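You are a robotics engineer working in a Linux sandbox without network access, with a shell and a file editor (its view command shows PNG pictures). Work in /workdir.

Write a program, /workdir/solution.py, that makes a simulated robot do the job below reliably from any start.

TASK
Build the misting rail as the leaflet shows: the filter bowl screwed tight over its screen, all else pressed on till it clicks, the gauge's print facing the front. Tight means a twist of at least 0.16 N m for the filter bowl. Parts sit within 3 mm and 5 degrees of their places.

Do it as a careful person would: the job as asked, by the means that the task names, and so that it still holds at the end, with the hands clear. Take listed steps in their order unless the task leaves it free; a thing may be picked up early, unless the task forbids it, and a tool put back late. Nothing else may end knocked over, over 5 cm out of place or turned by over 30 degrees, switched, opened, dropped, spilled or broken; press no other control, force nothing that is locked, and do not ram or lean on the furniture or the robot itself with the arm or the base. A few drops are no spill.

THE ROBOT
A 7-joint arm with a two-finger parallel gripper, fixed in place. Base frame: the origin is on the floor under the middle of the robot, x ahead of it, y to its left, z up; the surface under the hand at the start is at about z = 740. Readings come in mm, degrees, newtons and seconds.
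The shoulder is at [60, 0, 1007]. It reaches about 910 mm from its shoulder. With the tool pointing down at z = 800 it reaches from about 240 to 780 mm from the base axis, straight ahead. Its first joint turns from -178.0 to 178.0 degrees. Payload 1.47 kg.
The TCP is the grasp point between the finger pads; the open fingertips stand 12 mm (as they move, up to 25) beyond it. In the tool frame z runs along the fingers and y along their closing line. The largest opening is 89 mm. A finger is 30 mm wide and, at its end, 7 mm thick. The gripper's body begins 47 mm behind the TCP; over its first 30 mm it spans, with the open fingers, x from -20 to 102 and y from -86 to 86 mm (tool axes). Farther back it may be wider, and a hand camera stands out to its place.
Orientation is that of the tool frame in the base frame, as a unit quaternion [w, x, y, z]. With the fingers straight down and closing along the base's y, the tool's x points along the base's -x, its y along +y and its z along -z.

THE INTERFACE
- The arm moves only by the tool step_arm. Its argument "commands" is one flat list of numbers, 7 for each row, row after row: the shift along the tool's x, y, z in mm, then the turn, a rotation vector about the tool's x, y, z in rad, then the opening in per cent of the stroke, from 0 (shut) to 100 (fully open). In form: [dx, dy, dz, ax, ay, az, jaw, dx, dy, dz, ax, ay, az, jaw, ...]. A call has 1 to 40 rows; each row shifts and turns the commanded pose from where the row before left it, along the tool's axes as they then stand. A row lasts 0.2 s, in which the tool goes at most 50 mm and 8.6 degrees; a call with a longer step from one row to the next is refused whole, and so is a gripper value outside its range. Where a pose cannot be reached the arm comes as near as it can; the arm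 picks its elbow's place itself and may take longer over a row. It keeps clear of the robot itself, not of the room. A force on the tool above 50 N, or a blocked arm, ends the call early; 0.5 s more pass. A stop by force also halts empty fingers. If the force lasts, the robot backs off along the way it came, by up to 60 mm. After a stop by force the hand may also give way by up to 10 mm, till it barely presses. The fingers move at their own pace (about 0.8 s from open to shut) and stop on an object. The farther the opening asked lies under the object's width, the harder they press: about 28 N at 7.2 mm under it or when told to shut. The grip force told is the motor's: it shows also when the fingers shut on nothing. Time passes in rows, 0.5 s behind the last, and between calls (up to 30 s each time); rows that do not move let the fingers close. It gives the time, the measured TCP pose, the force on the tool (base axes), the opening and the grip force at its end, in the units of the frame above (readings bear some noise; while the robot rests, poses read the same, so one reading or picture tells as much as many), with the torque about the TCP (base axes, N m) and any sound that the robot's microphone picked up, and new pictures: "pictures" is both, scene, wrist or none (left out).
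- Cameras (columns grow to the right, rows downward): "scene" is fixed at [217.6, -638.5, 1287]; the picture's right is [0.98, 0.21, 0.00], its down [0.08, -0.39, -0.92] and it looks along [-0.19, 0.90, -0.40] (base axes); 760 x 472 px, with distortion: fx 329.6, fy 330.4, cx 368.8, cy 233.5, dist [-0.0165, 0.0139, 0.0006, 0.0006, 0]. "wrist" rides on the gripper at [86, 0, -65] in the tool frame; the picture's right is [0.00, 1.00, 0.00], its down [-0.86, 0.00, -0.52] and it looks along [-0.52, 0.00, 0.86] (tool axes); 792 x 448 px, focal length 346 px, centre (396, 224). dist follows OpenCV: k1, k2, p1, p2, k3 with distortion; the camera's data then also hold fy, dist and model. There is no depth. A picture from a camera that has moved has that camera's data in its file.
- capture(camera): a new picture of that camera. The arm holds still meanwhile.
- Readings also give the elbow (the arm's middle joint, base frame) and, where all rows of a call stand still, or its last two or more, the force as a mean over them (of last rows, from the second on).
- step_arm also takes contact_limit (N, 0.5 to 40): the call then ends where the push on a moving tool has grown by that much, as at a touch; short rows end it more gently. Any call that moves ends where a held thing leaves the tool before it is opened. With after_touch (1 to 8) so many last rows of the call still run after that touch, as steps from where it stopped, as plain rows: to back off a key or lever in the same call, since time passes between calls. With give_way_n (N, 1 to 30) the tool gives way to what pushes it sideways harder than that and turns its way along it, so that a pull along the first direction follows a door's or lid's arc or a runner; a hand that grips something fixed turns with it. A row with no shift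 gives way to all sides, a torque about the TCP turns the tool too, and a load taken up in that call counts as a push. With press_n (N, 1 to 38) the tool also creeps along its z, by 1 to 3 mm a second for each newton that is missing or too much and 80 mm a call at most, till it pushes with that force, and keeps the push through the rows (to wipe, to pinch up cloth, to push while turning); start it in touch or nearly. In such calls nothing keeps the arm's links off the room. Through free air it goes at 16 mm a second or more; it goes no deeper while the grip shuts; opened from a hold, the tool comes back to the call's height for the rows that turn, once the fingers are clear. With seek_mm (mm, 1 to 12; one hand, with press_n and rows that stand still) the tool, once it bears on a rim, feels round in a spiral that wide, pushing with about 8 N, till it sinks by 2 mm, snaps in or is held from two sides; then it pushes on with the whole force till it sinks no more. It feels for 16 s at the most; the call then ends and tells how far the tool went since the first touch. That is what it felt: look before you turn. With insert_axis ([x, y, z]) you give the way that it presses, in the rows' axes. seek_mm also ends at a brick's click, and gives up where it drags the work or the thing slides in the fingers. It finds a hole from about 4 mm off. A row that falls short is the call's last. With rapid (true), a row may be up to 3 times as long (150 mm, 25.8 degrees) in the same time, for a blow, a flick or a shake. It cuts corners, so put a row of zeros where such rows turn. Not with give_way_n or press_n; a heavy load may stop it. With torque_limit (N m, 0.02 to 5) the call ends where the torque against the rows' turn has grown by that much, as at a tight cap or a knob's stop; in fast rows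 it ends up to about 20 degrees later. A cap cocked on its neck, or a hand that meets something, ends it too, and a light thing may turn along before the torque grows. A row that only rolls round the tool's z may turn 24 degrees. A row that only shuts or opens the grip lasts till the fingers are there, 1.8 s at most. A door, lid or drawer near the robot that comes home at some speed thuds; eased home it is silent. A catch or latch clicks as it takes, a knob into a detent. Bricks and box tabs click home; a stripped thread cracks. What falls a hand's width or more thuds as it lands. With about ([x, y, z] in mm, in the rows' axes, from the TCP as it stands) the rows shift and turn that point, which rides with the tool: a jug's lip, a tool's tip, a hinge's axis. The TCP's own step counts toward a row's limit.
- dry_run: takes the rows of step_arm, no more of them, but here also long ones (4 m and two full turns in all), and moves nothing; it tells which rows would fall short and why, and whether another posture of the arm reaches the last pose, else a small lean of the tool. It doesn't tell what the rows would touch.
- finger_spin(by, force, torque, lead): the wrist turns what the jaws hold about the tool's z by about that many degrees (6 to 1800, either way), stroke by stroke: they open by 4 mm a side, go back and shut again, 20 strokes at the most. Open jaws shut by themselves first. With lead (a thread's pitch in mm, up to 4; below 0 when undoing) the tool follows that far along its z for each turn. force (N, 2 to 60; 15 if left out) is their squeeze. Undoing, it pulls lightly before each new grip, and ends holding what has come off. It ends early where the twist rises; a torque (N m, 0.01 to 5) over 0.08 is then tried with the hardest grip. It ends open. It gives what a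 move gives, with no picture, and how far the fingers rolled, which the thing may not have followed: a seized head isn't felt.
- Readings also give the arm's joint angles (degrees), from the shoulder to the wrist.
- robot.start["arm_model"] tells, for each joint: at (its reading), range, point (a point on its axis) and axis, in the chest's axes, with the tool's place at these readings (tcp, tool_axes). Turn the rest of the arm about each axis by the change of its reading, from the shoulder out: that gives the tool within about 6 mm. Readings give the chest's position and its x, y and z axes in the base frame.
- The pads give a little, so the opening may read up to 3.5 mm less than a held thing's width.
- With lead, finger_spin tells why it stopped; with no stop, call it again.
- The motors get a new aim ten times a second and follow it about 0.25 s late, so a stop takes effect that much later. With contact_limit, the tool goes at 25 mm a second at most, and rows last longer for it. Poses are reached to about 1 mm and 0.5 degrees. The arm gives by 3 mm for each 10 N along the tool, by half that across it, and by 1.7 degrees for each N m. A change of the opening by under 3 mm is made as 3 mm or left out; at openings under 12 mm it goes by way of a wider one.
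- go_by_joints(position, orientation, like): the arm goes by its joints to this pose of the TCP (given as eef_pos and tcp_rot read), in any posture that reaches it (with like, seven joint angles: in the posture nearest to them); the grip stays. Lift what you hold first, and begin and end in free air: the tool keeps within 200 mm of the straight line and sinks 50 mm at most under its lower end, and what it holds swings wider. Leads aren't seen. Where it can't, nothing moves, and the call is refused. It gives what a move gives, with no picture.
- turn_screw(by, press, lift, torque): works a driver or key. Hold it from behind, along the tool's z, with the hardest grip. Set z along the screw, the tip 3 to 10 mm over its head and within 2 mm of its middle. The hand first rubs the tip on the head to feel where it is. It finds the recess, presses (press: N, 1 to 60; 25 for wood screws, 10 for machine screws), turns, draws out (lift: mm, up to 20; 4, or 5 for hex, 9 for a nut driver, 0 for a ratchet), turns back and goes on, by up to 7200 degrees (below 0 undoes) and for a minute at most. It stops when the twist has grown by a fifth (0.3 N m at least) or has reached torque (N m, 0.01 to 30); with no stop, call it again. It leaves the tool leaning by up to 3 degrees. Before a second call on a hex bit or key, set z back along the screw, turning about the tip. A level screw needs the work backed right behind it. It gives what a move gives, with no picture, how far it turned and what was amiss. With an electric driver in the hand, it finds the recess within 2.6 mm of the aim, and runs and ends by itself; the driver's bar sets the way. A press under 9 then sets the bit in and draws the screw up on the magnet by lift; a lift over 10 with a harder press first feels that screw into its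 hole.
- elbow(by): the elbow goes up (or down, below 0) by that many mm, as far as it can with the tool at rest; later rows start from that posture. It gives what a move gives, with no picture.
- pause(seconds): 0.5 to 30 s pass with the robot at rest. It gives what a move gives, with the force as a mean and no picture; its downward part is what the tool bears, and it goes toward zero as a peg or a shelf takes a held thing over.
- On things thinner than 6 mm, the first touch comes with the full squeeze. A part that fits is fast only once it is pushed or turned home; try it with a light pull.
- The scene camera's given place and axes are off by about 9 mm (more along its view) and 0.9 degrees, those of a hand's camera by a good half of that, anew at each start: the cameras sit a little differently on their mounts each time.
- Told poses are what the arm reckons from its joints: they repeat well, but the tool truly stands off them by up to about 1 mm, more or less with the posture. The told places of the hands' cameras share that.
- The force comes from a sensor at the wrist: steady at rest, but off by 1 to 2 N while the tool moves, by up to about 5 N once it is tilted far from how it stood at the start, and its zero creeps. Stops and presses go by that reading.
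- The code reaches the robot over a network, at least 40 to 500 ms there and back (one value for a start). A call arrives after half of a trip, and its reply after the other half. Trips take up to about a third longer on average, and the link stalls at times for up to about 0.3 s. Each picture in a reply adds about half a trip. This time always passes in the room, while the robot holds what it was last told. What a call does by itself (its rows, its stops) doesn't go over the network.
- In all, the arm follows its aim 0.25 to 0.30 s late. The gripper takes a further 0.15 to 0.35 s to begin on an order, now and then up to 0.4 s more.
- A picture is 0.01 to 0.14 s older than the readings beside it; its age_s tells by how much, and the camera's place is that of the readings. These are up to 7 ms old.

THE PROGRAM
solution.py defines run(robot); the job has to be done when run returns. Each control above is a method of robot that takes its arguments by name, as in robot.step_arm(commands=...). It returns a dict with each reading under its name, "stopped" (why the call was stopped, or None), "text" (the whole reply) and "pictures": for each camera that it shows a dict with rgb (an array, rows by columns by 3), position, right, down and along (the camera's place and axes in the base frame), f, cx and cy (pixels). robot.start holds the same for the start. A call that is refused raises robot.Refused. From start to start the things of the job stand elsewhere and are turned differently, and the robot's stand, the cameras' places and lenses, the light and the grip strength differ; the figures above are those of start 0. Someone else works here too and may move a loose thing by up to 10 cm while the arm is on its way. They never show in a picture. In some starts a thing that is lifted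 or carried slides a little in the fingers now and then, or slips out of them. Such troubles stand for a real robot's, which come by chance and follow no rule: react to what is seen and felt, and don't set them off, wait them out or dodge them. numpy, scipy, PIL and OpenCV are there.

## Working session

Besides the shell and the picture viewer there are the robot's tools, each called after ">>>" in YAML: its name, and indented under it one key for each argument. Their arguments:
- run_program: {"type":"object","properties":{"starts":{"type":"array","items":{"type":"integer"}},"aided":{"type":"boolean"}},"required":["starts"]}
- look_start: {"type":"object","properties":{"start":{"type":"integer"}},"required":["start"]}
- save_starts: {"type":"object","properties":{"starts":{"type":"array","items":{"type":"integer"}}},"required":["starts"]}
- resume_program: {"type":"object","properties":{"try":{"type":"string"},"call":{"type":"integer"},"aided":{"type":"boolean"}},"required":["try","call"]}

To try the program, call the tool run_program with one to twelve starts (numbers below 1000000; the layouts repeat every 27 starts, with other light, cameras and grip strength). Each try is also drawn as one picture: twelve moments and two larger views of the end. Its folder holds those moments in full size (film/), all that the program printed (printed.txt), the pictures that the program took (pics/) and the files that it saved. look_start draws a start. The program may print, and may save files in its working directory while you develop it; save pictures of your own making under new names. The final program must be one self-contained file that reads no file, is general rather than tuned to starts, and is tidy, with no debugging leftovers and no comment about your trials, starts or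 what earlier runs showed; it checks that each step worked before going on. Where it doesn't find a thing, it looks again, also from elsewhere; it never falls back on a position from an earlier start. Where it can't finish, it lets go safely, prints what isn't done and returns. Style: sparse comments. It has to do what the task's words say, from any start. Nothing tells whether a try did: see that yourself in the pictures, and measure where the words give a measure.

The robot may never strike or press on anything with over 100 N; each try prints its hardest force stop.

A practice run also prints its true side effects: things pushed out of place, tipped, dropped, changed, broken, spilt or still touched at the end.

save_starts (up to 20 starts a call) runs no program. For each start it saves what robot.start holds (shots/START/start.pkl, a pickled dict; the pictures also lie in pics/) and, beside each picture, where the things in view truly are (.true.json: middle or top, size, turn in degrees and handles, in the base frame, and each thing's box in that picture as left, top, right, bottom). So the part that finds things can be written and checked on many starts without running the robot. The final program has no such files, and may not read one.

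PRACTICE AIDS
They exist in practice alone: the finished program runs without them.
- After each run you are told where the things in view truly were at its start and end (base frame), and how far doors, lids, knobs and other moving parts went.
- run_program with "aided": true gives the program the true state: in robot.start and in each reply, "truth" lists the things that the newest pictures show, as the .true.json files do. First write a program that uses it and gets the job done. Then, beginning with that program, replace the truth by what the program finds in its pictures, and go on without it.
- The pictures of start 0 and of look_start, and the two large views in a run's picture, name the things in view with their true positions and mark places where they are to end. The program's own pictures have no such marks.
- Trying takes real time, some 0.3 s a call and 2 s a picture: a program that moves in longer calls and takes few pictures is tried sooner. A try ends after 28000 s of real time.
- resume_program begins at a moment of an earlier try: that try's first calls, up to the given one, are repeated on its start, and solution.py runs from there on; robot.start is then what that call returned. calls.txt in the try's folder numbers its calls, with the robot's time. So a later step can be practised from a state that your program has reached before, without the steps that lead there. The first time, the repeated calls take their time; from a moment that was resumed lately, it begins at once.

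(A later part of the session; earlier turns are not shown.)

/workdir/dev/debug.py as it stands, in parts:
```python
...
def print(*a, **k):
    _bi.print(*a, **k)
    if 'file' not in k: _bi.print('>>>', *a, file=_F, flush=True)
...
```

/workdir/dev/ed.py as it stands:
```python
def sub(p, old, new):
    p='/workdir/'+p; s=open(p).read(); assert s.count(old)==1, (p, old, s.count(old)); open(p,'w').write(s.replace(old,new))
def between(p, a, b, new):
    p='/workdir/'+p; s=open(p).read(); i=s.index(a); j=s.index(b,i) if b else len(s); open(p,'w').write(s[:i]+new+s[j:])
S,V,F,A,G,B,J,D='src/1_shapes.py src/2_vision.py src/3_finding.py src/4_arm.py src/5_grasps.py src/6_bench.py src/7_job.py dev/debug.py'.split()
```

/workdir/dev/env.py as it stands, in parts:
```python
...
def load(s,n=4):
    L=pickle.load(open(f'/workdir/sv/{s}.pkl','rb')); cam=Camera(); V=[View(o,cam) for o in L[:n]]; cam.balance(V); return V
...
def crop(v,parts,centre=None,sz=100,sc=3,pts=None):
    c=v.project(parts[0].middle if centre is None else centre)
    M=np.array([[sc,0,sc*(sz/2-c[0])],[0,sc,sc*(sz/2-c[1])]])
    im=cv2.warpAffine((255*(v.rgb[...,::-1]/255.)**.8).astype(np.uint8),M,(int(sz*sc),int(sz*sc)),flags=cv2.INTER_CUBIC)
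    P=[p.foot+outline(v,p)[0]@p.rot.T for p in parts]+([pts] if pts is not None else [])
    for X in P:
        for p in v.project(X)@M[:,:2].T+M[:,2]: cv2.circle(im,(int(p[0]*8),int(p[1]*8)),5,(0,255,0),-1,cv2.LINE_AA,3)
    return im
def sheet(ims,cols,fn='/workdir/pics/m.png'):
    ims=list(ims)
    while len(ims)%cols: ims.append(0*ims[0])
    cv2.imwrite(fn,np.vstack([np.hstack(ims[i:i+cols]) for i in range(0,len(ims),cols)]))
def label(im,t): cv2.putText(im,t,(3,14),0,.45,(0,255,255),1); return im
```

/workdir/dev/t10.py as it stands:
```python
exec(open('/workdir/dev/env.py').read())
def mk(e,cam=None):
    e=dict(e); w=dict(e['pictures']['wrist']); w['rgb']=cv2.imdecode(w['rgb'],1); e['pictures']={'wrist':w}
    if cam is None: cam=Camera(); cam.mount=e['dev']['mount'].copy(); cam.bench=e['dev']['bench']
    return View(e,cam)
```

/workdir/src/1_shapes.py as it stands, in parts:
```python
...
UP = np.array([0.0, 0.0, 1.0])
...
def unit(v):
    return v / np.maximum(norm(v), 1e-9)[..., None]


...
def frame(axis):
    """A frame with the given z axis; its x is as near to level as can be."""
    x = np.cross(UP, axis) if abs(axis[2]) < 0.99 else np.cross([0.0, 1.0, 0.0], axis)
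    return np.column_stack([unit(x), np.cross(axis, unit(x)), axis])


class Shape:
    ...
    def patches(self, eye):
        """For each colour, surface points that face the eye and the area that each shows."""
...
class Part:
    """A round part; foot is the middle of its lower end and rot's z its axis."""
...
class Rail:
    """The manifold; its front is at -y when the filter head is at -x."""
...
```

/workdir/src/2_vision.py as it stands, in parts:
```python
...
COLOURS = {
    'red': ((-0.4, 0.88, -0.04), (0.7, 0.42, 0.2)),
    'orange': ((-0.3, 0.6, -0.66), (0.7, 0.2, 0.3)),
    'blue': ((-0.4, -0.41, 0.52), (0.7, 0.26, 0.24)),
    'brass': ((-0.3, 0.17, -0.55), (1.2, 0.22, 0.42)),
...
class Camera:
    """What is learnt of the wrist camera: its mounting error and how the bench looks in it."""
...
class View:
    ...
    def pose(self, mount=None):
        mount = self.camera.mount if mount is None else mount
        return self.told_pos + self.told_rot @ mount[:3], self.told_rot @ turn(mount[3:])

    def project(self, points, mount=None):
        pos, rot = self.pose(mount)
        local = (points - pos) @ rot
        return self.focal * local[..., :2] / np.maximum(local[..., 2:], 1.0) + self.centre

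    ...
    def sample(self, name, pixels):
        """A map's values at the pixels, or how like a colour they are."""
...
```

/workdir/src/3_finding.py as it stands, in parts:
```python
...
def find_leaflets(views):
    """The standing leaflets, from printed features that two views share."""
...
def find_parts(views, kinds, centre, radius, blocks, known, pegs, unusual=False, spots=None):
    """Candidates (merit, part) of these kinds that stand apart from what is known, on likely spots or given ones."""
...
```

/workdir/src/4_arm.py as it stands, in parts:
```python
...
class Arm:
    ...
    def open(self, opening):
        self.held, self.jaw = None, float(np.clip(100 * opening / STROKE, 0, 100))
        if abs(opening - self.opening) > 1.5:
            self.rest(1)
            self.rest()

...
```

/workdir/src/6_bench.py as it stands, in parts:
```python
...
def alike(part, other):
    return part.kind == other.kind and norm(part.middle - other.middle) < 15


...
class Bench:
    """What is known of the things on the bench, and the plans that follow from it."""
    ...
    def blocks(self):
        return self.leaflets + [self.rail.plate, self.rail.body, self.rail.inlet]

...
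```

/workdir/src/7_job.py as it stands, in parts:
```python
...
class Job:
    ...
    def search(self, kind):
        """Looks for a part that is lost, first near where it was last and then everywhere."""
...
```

View /workdir/pics/m.png

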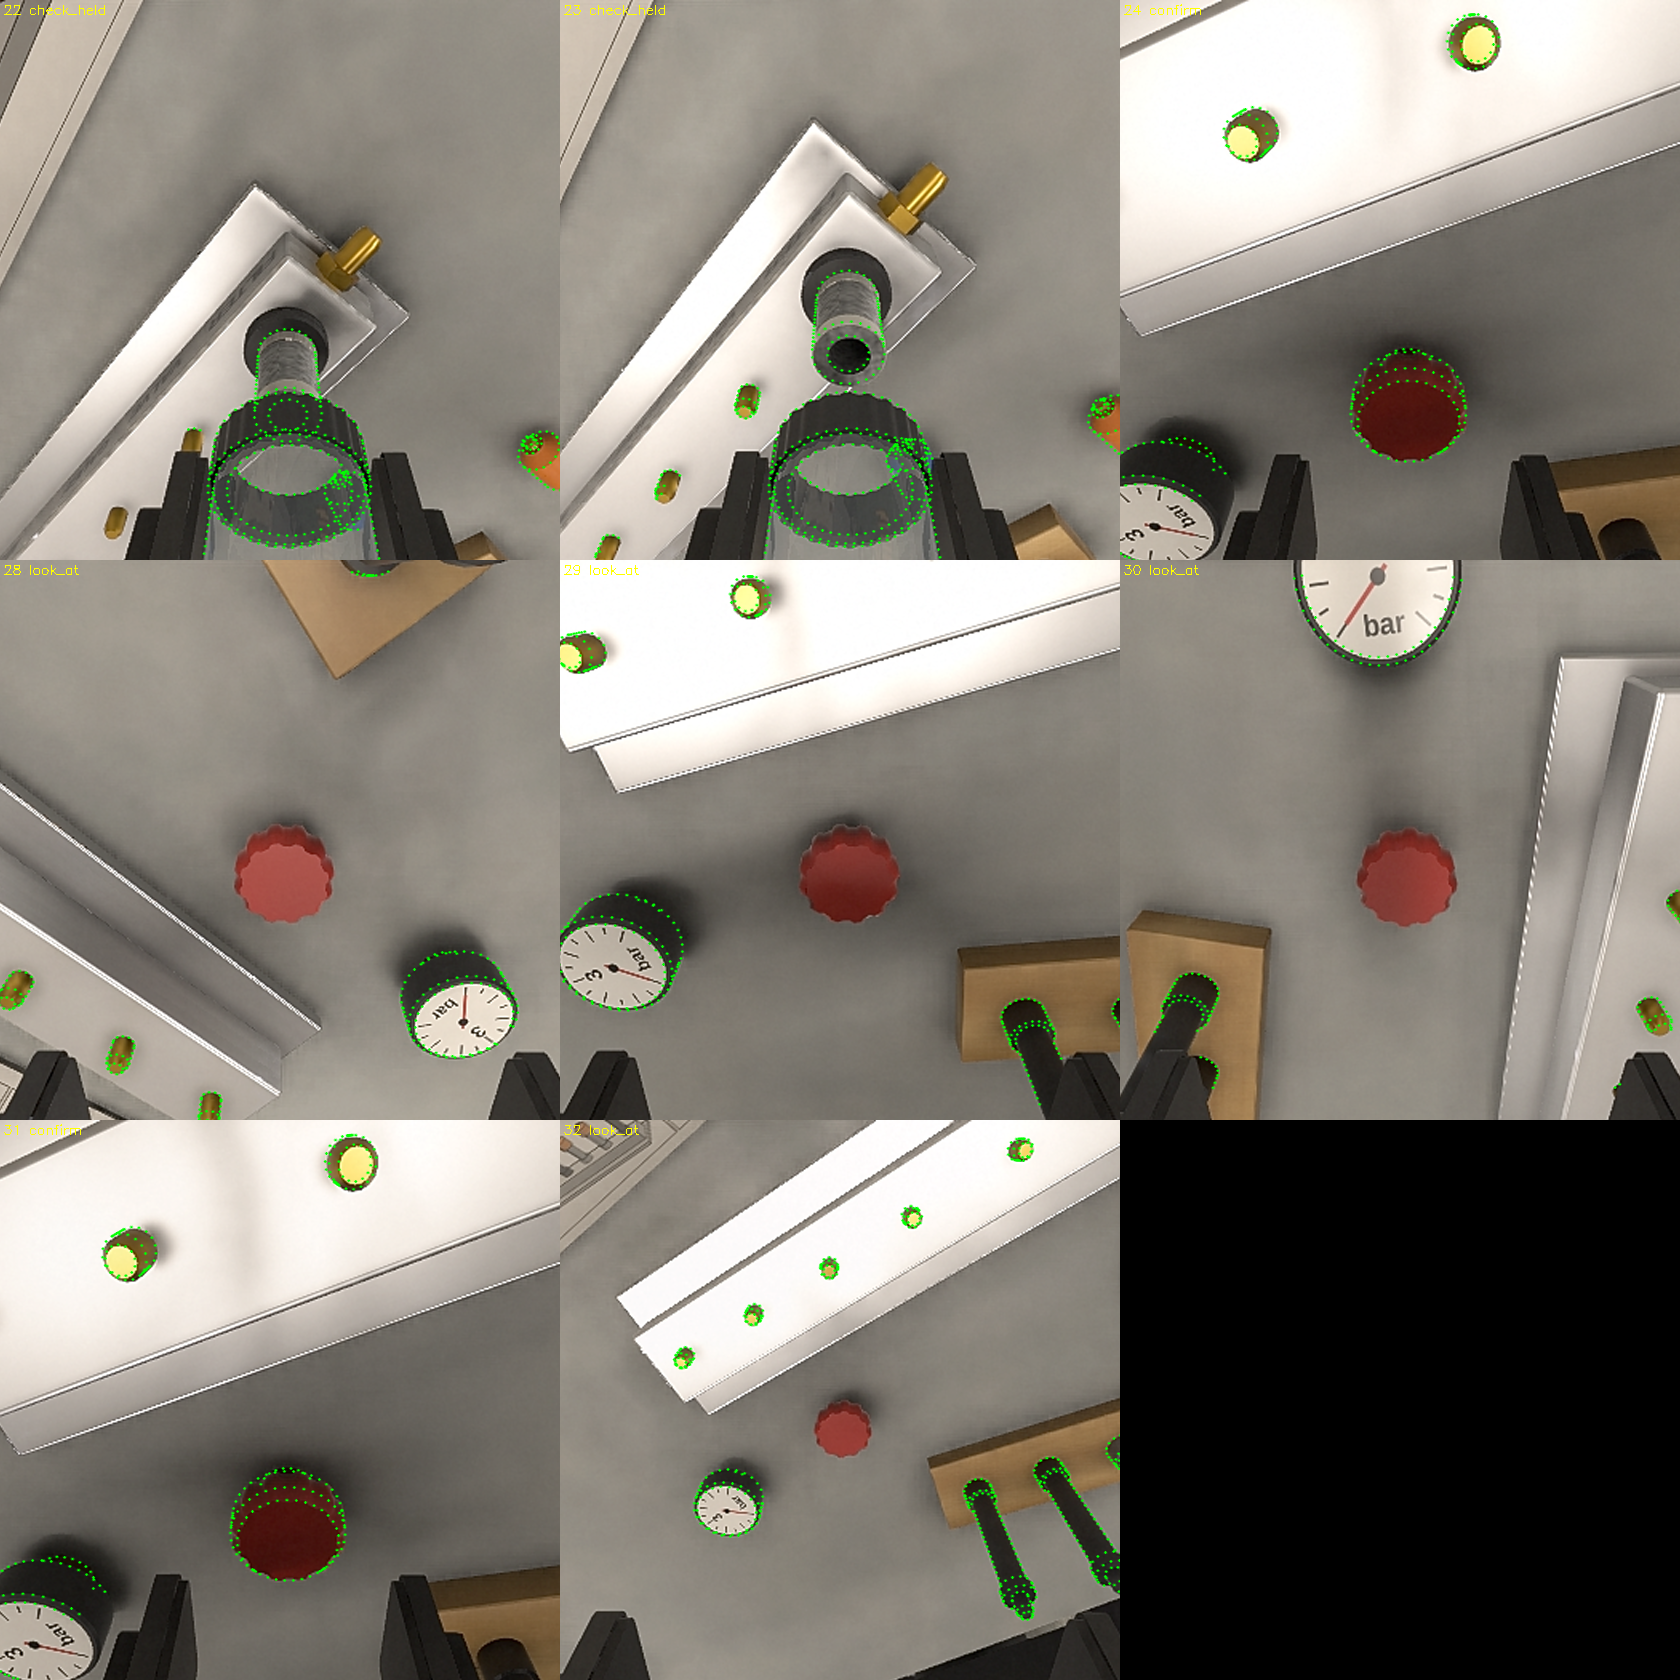

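```bash
cd /workdir && cat > /tmp/a.py <<'EOF'
exec(open('/workdir/dev/t10.py').read())
import re,os
D=[]
for d in sorted(glob.glob('/workdir/runs/0[34]*_start*')):
    if not os.path.exists(d+'/L.pkl') or not os.path.exists(d+'/log.txt'): continue
    try: L=pickle.load(open(d+'/L.pkl','rb'))
    except Exception: continue
    for l in open(d+'/log.txt'):
        m=re.search(r'sight  -> \(([\d.]+) ([a-z ]+)@\[([^\]]+)\](?:/\[([^\]]+)\])?\) #(\d+)',l)
        if m and int(m[5])<len(L):
            foot=np.array(m[3].split(),float); ax=unit(np.array(m[4].split(','),float)) if m[4] else UP
            D.append((os.path.basename(d),int(m[5]),float(m[1]),m[2],foot,ax,L[int(m[5])]))
print(len(D))
by={}
for d in D: by.setdefault(d[3],[]).append(d)
keep=[]
for k,v in by.items():
    v.sort(key=lambda d:d[2]); print(k,len(v),np.percentile([d[2] for d in v],(5,25,50)),[(d[0][:12],d[1],d[2]) for d in v[:6]]); keep+=v[:14]
pickle.dump(keep,open('/tmp/low.pkl','wb'))
EOF
python3 /tmp/a.py
```

```text
1223
long riser 195 [0.54 0.71 0.73] [('036_start4', 74, 0.02), ('036_start4', 81, 0.17), ('036_start4', 62, 0.33), ('036_start4', 68, 0.39), ('036_start4', 70, 0.39), ('036_start4', 72, 0.39)]
short riser 192 [0.46 0.58 0.63] [('046_start208', 60, 0.23), ('032_start8', 58, 0.27), ('046_start208', 59, 0.29), ('032_start8', 48, 0.32), ('041_start11', 143, 0.33), ('036_start8', 57, 0.38)]
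pressure gauge 100 [0.48 0.59 0.68] [('045_start205', 66, 0.42), ('038_start3', 28, 0.47), ('045_start3', 63, 0.47), ('030_start26', 43, 0.48), ('038_start19', 31, 0.48), ('039_start19', 31, 0.48)]
valve wheel 83 [0.34 0.52 0.58] [('047_start219', 31, 0.26), ('047_start219', 24, 0.27), ('047_start219', 38, 0.29), ('038_start3', 24, 0.32), ('030_start26', 59, 0.34), ('044_start203', 30, 0.34)]
filter screen 144 [0.45 0.5  0.54] [('040_start24', 19, 0.09), ('045_start204', 26, 0.28), ('049_start235', 28, 0.4), ('039_start2', 66, 0.42), ('039_start2', 70, 0.43), ('039_start2', 36, 0.44)]
blue nozzle 150 [0.6  0.7  0.75] [('030_start14', 78, 0.55), ('030_start14', 79, 0.56), ('030_start14', 99, 0.58), ('030_start26', 65, 0.58), ('030_start14', 109, 0.59), ('030_start14', 111, 0.59)]
orange nozzle 171 [0.56 0.68 0.72] [('040_start11', 69, 0.27), ('040_start8', 59, 0.27), ('039_start22', 100, 0.46), ('038_start13', 101, 0.52), ('038_start3', 87, 0.52), ('031_start101', 56, 0.53)]
filter bowl 188 [0.5  0.54 0.57] [('040_start8', 21, 0.21), ('040_start2', 28, 0.32), ('030_start18', 84, 0.4), ('039_start7', 21, 0.4), ('040_start11', 31, 0.47), ('041_start11', 24, 0.48)]
```

```bash
cd /workdir && cat > /tmp/a.py <<'EOF'
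exec(open('/workdir/dev/t10.py').read())
K=pickle.load(open('/tmp/low.pkl','rb')); ims=[]
for run,i,m,kind,foot,ax,e in K:
    if m>0.45: continue
    v=mk(e); p=Part(kind,foot,frame(ax)); out=[]
    for c,spots,area in p.shape.patches((v.pose()[0]-p.foot)@p.rot):
        px=v.project(p.foot+spots@p.rot.T); out.append(f"{c} {np.median(v.sample('tone',px),0)} {v.sample(c,px)@area/area.sum():.2f}")
    print(run,i,m,kind,out); ims.append(label(crop(v,[p],sz=220,sc=1.2),f'{run} {i} {m}'))
sheet(ims,6)
EOF
python3 /tmp/a.py
```

```text
036_start4 74 0.02 long riser ['dark [-0.78  0.01  0.01] 0.38']
036_start4 81 0.17 long riser ['dark [-1.16 -0.    0.01] 0.94']
036_start4 62 0.33 long riser ['dark [-1.01 -0.    0.02] 0.93']
036_start4 68 0.39 long riser ['dark [-1.12 -0.    0.02] 0.94']
036_start4 70 0.39 long riser ['dark [-1.1  -0.    0.03] 0.95']
036_start4 72 0.39 long riser ['dark [-1.15 -0.    0.02] 0.96']
036_start4 60 0.41 long riser ['dark [-1.16 -0.    0.02] 0.96']
036_start4 66 0.42 long riser ['dark [-1.17 -0.    0.02] 0.95']
046_start208 60 0.23 short riser ['grey [-0.28  0.   -0.02] 0.73']
032_start8 58 0.27 short riser ['grey [-0.41  0.   -0.04] 0.93']
046_start208 59 0.29 short riser ['grey [-0.27 -0.   -0.01] 0.72']
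032_start8 48 0.32 short riser ['grey [-0.66 -0.01  0.02] 0.96']
041_start11 143 0.33 short riser ['grey [-0.32 -0.01  0.04] 0.83']
036_start8 57 0.38 short riser ['dark [-0.47 -0.02  0.03] 0.59', 'grey [-0.57 -0.01  0.03] 0.51']
036_start8 43 0.43 short riser ['dark [-0.55  0.    0.04] 0.71', 'grey [-0.6  -0.    0.04] 0.69']
032_start8 49 0.44 short riser ['grey [-0.83 -0.02  0.04] 0.65']
045_start205 66 0.42 pressure gauge ['dark [-1.09 -0.01  0.  ] 1.00', 'light [-0.68 -0.01 -0.02] 0.02']
047_start219 31 0.26 valve wheel ['red [-1.54  1.02 -0.08] 0.17']
047_start219 24 0.27 valve wheel ['red [-1.47  0.99 -0.08] 0.20']
047_start219 38 0.29 valve wheel ['red [-1.46  0.99 -0.08] 0.21']
038_start3 24 0.32 valve wheel ['red [-1.34  0.99 -0.06] 0.25']
030_start26 59 0.34 valve wheel ['red [-1.03  1.02 -0.1 ] 0.28']
044_start203 30 0.34 valve wheel ['red [-1.42  1.   -0.06] 0.26']
049_start222 32 0.34 valve wheel ['red [-1.3   1.02 -0.05] 0.30']
030_start26 55 0.36 valve wheel ['red [-1.01  1.05 -0.1 ] 0.32']
030_start4 53 0.37 valve wheel ['dark [-1.96  0.27 -0.  ] 0.54', 'red [-1.33  0.6  -0.02] 0.35']
031_start103 33 0.39 valve wheel ['red [-1.04  1.08 -0.1 ] 0.36']
031_start102 36 0.41 valve wheel ['red [-1.03  1.1  -0.09] 0.40']
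040_start8 35 0.42 valve wheel ['red [-0.91  0.76 -0.03] 0.61']
045_start3 46 0.43 valve wheel ['red [-1.2   0.99 -0.05] 0.46']
044_start201 30 0.44 valve wheel ['red [-1.16  0.88 -0.04] 0.54']
040_start24 19 0.09 filter screen ['dark [-0.35 -0.01  0.  ] 0.43', 'light [-0.36 -0.01  0.  ] 0.11', 'grey [-0.47 -0.02  0.  ] 1.00']
045_start204 26 0.28 filter screen ['grey [-0.44 -0.    0.  ] 0.95']
049_start235 28 0.4 filter screen ['dark [-2.13 -0.06  0.06] 0.99', 'light [-0.73  0.01  0.01] 0.02', 'grey [-1.03 -0.02  0.01] 0.40']
039_start2 66 0.42 filter screen ['dark [-2.34 -0.01  0.05] 0.99', 'light [-0.51  0.01  0.03] 0.06', 'grey [-0.9  -0.01  0.03] 0.67']
039_start2 70 0.43 filter screen ['dark [-2.36 -0.02  0.05] 0.99', 'light [-0.42  0.01  0.03] 0.09', 'grey [-0.83 -0.    0.03] 0.78']
039_start2 36 0.44 filter screen ['dark [-2.3   0.    0.05] 1.00', 'light [-0.4   0.01  0.03] 0.09', 'grey [-0.79 -0.    0.03] 0.79']
045_start3 26 0.44 filter screen ['dark [-1.12 -0.01  0.01] 1.00', 'light [-0.82 -0.   -0.  ] 0.01', 'grey [-0.47 -0.    0.01] 0.90']
039_start2 32 0.45 filter screen ['dark [-2.28 -0.03  0.03] 1.00', 'light [-0.45  0.01  0.03] 0.08', 'grey [-0.82 -0.01  0.03] 0.75']
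039_start2 40 0.45 filter screen ['dark [-2.28 -0.01  0.05] 1.00', 'light [-0.44  0.01  0.03] 0.08', 'grey [-0.84 -0.    0.03] 0.79']
039_start2 46 0.45 filter screen ['dark [-2.29 -0.01  0.06] 1.00', 'light [-0.45  0.01  0.03] 0.08', 'grey [-0.85 -0.01  0.02] 0.73']
039_start2 56 0.45 filter screen ['dark [-2.33 -0.01  0.05] 0.99', 'light [-0.4   0.01  0.03] 0.09', 'grey [-0.83 -0.    0.03] 0.81']
039_start2 60 0.45 filter screen ['dark [-2.21 -0.02  0.03] 1.00', 'light [-0.41  0.01  0.03] 0.10', 'grey [-0.82 -0.    0.03] 0.84']
039_start2 68 0.45 filter screen ['dark [-2.26 -0.02  0.03] 1.00', 'light [-0.45  0.01  0.03] 0.08', 'grey [-0.86 -0.    0.03] 0.78']
046_start209 23 0.45 filter screen ['dark [-2.4  -0.03  0.05] 0.96', 'light [-0.63 -0.01  0.02] 0.05', 'grey [-1.06 -0.01 -0.  ] 0.41']
040_start11 69 0.27 orange nozzle ['orange [-0.61  0.21 -0.13] 0.53']
040_start8 59 0.27 orange nozzle ['orange [-0.26  0.56 -0.57] 0.59']
040_start8 21 0.21 filter bowl ['dark [-0.47 -0.02  0.  ] 0.70', 'glass [-0.27 -0.01  0.01] 0.93']
040_start2 28 0.32 filter bowl ['dark [-0.97  0.    0.04] 0.94', 'glass [-0.15 -0.03  0.07] 0.99']
030_start18 84 0.4 filter bowl ['dark [-0.37 -0.05  0.07] 0.78', 'glass [-0.09 -0.   -0.  ] 0.98']
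039_start7 21 0.4 filter bowl ['dark [-1.11 -0.    0.03] 1.00', 'glass [-0.03 -0.02  0.03] 0.89']
```

View /workdir/pics/m.png

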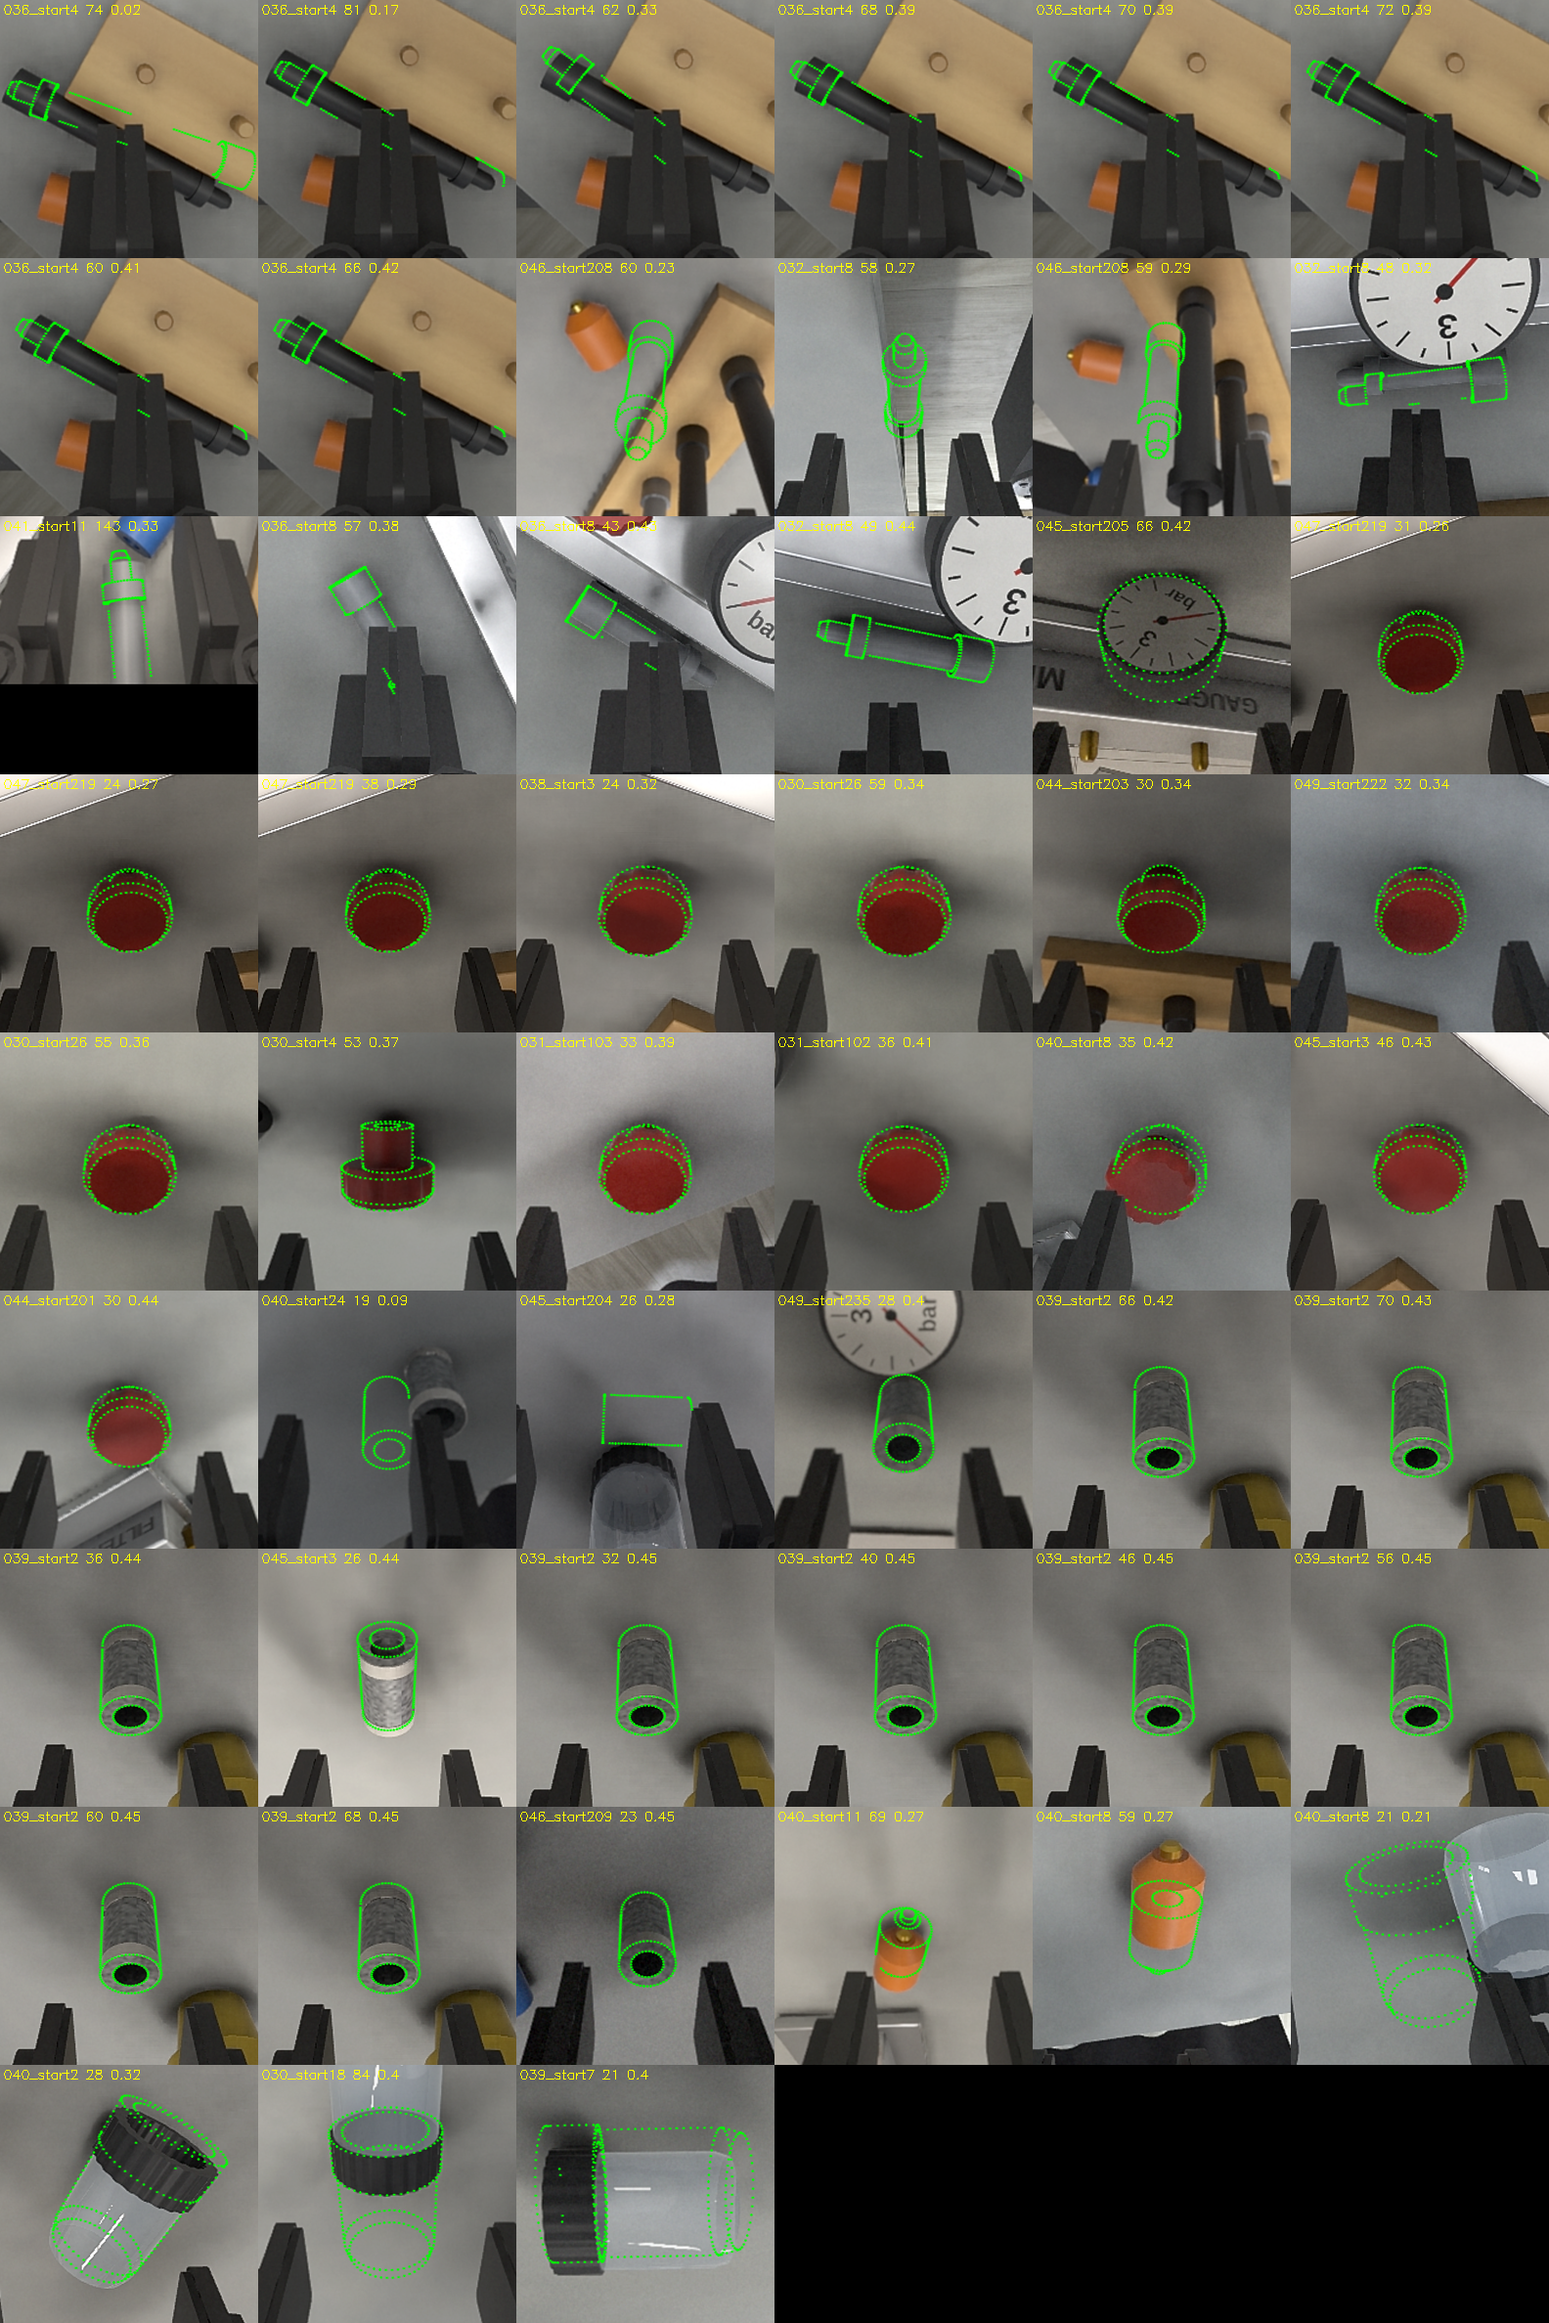

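```bash
cd /workdir && cat > /tmp/e.py <<'EOF'
exec(open('/workdir/dev/ed.py').read())
sub(V,"'red': ((-0.4, 0.88, -0.04), (0.7, 0.42, 0.2)),","'red': ((-0.65, 0.88, -0.04), (1.05, 0.42, 0.2)),")
sub(V,"'orange': ((-0.3, 0.6, -0.66), (0.7, 0.2, 0.3)),","'orange': ((-0.4, 0.6, -0.66), (0.85, 0.2, 0.3)),")
sub(V,"'blue': ((-0.4, -0.41, 0.52), (0.7, 0.26, 0.24)),","'blue': ((-0.5, -0.41, 0.52), (0.85, 0.26, 0.24)),")
EOF
python3 /tmp/e.py; cat > /tmp/fr.py <<'EOF'
exec(open('/workdir/dev/t10.py').read())
import os
for d in sorted(glob.glob('/workdir/runs/04[4679]_start*'))[int(sys.argv[1])::2]:
    L=pickle.load(open(d+'/L.pkl','rb')); n=[i for i,e in enumerate(L) if e['dev']['loose']]
    if not n: continue
    e0=L[n[0]]; cam=Camera(); cam.mount=e0['dev']['mount']; cam.bench=e0['dev']['bench']; V=[mk(e,cam) for e in L[:n[0]]]
    b=Bench(None); b.rail=Rail(*e0['dev']['rail']); b.leaflets=find_leaflets(V[:13])
    kinds=['valve wheel','orange nozzle','blue nozzle']
    f=find_parts(V,kinds,b.rail.origin,750,b.blocks(),[],[])
    T=[Part(*x) for x in e0['dev']['loose']]; line=os.path.basename(d)
    for k in kinds:
        tr=[m for m,p in f if p.kind==k and any(alike(p,t) for t in T)]; fa=[m for m,p in f if p.kind==k and not any(alike(p,t) for t in T)]
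        line+=f" | {k[:4]} {np.sort(tr)[::-1][:2]} false {max(fa,default=0):.2f}"
    print(line,flush=True)
EOF
(python3 /tmp/fr.py 0 > /tmp/fr0.txt &  python3 /tmp/fr.py 1 > /tmp/fr1.txt; wait); cat /tmp/fr0.txt /tmp/fr1.txt | sort
```

```text
044_start200 | valv [0.72] false 0.17 | oran [0.63 0.59] false 0.00 | blue [0.62 0.61] false 0.20
044_start201 | valv [0.73] false 0.16 | oran [0.62 0.6 ] false 0.00 | blue [0.58 0.58] false 0.29
044_start202 | valv [0.77] false 0.00 | oran [0.65 0.63] false 0.00 | blue [0.65 0.62] false 0.35
044_start203 | valv [0.73] false 0.00 | oran [0.58 0.58] false 0.00 | blue [0.59 0.53] false 0.17
044_start204 | valv [0.78] false 0.15 | oran [0.67 0.65] false 0.00 | blue [0.64 0.52] false 0.20
044_start205 | valv [0.7] false 0.00 | oran [0.69 0.52] false 0.00 | blue [0.61 0.56] false 0.16
046_start206 | valv [0.74] false 0.00 | oran [0.61 0.61] false 0.00 | blue [0.56 0.52] false 0.00
046_start207 | valv [0.72] false 0.14 | oran [0.68 0.62] false 0.00 | blue [0.64 0.56] false 0.17
046_start208 | valv [0.77] false 0.14 | oran [0.63 0.63] false 0.00 | blue [0.63 0.61] false 0.00
046_start209 | valv [0.76] false 0.00 | oran [0.67 0.61] false 0.00 | blue [0.65 0.58] false 0.30
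046_start210 | valv [0.61] false 0.00 | oran [0.66 0.63] false 0.00 | blue [0.74 0.56] false 0.29
046_start211 | valv [0.8] false 0.00 | oran [0.64 0.61] false 0.00 | blue [0.6  0.52] false 0.30
046_start212 | valv [0.78] false 0.16 | oran [0.68 0.64] false 0.00 | blue [0.59 0.56] false 0.27
047_start213 | valv [0.74] false 0.18 | oran [0.7  0.68] false 0.00 | blue [0.76 0.56] false 0.29
047_start214 | valv [0.73] false 0.00 | oran [0.56 0.49] false 0.00 | blue [0.6  0.58] false 0.29
047_start215 | valv [0.75] false 0.00 | oran [0.65 0.62] false 0.00 | blue [0.68 0.66] false 0.23
047_start216 | valv [0.74] false 0.10 | oran [0.62 0.55] false 0.23 | blue [0.6  0.59] false 0.00
047_start217 | valv [0.71] false 0.15 | oran [0.59 0.57] false 0.00 | blue [0.57 0.47] false 0.30
047_start218 | valv [0.77] false 0.00 | oran [0.65 0.61] false 0.25 | blue [0.61 0.54] false 0.00
047_start219 | valv [0.74] false 0.28 | oran [0.66 0.62] false 0.33 | blue [0.68 0.6 ] false 0.22
049_start221 | valv [0.71] false 0.16 | oran [0.66 0.66] false 0.00 | blue [0.73 0.57] false 0.24
049_start222 | valv [0.72] false 0.18 | oran [0.67 0.64] false 0.00 | blue [0.71 0.53] false 0.26
049_start223 | valv [0.72] false 0.00 | oran [0.67 0.63] false 0.00 | blue [0.68 0.67] false 0.20
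049_start224 | valv [0.7] false 0.00 | oran [0.71 0.65] false 0.00 | blue [0.68 0.6 ] false 0.21
049_start225 | valv [0.78] false 0.17 | oran [0.61 0.51] false 0.00 | blue [0.72 0.69] false 0.24
049_start235 | valv [0.77] false 0.00 | oran [0.66 0.62] false 0.00 | blue [0.6  0.56] false 0.00
```

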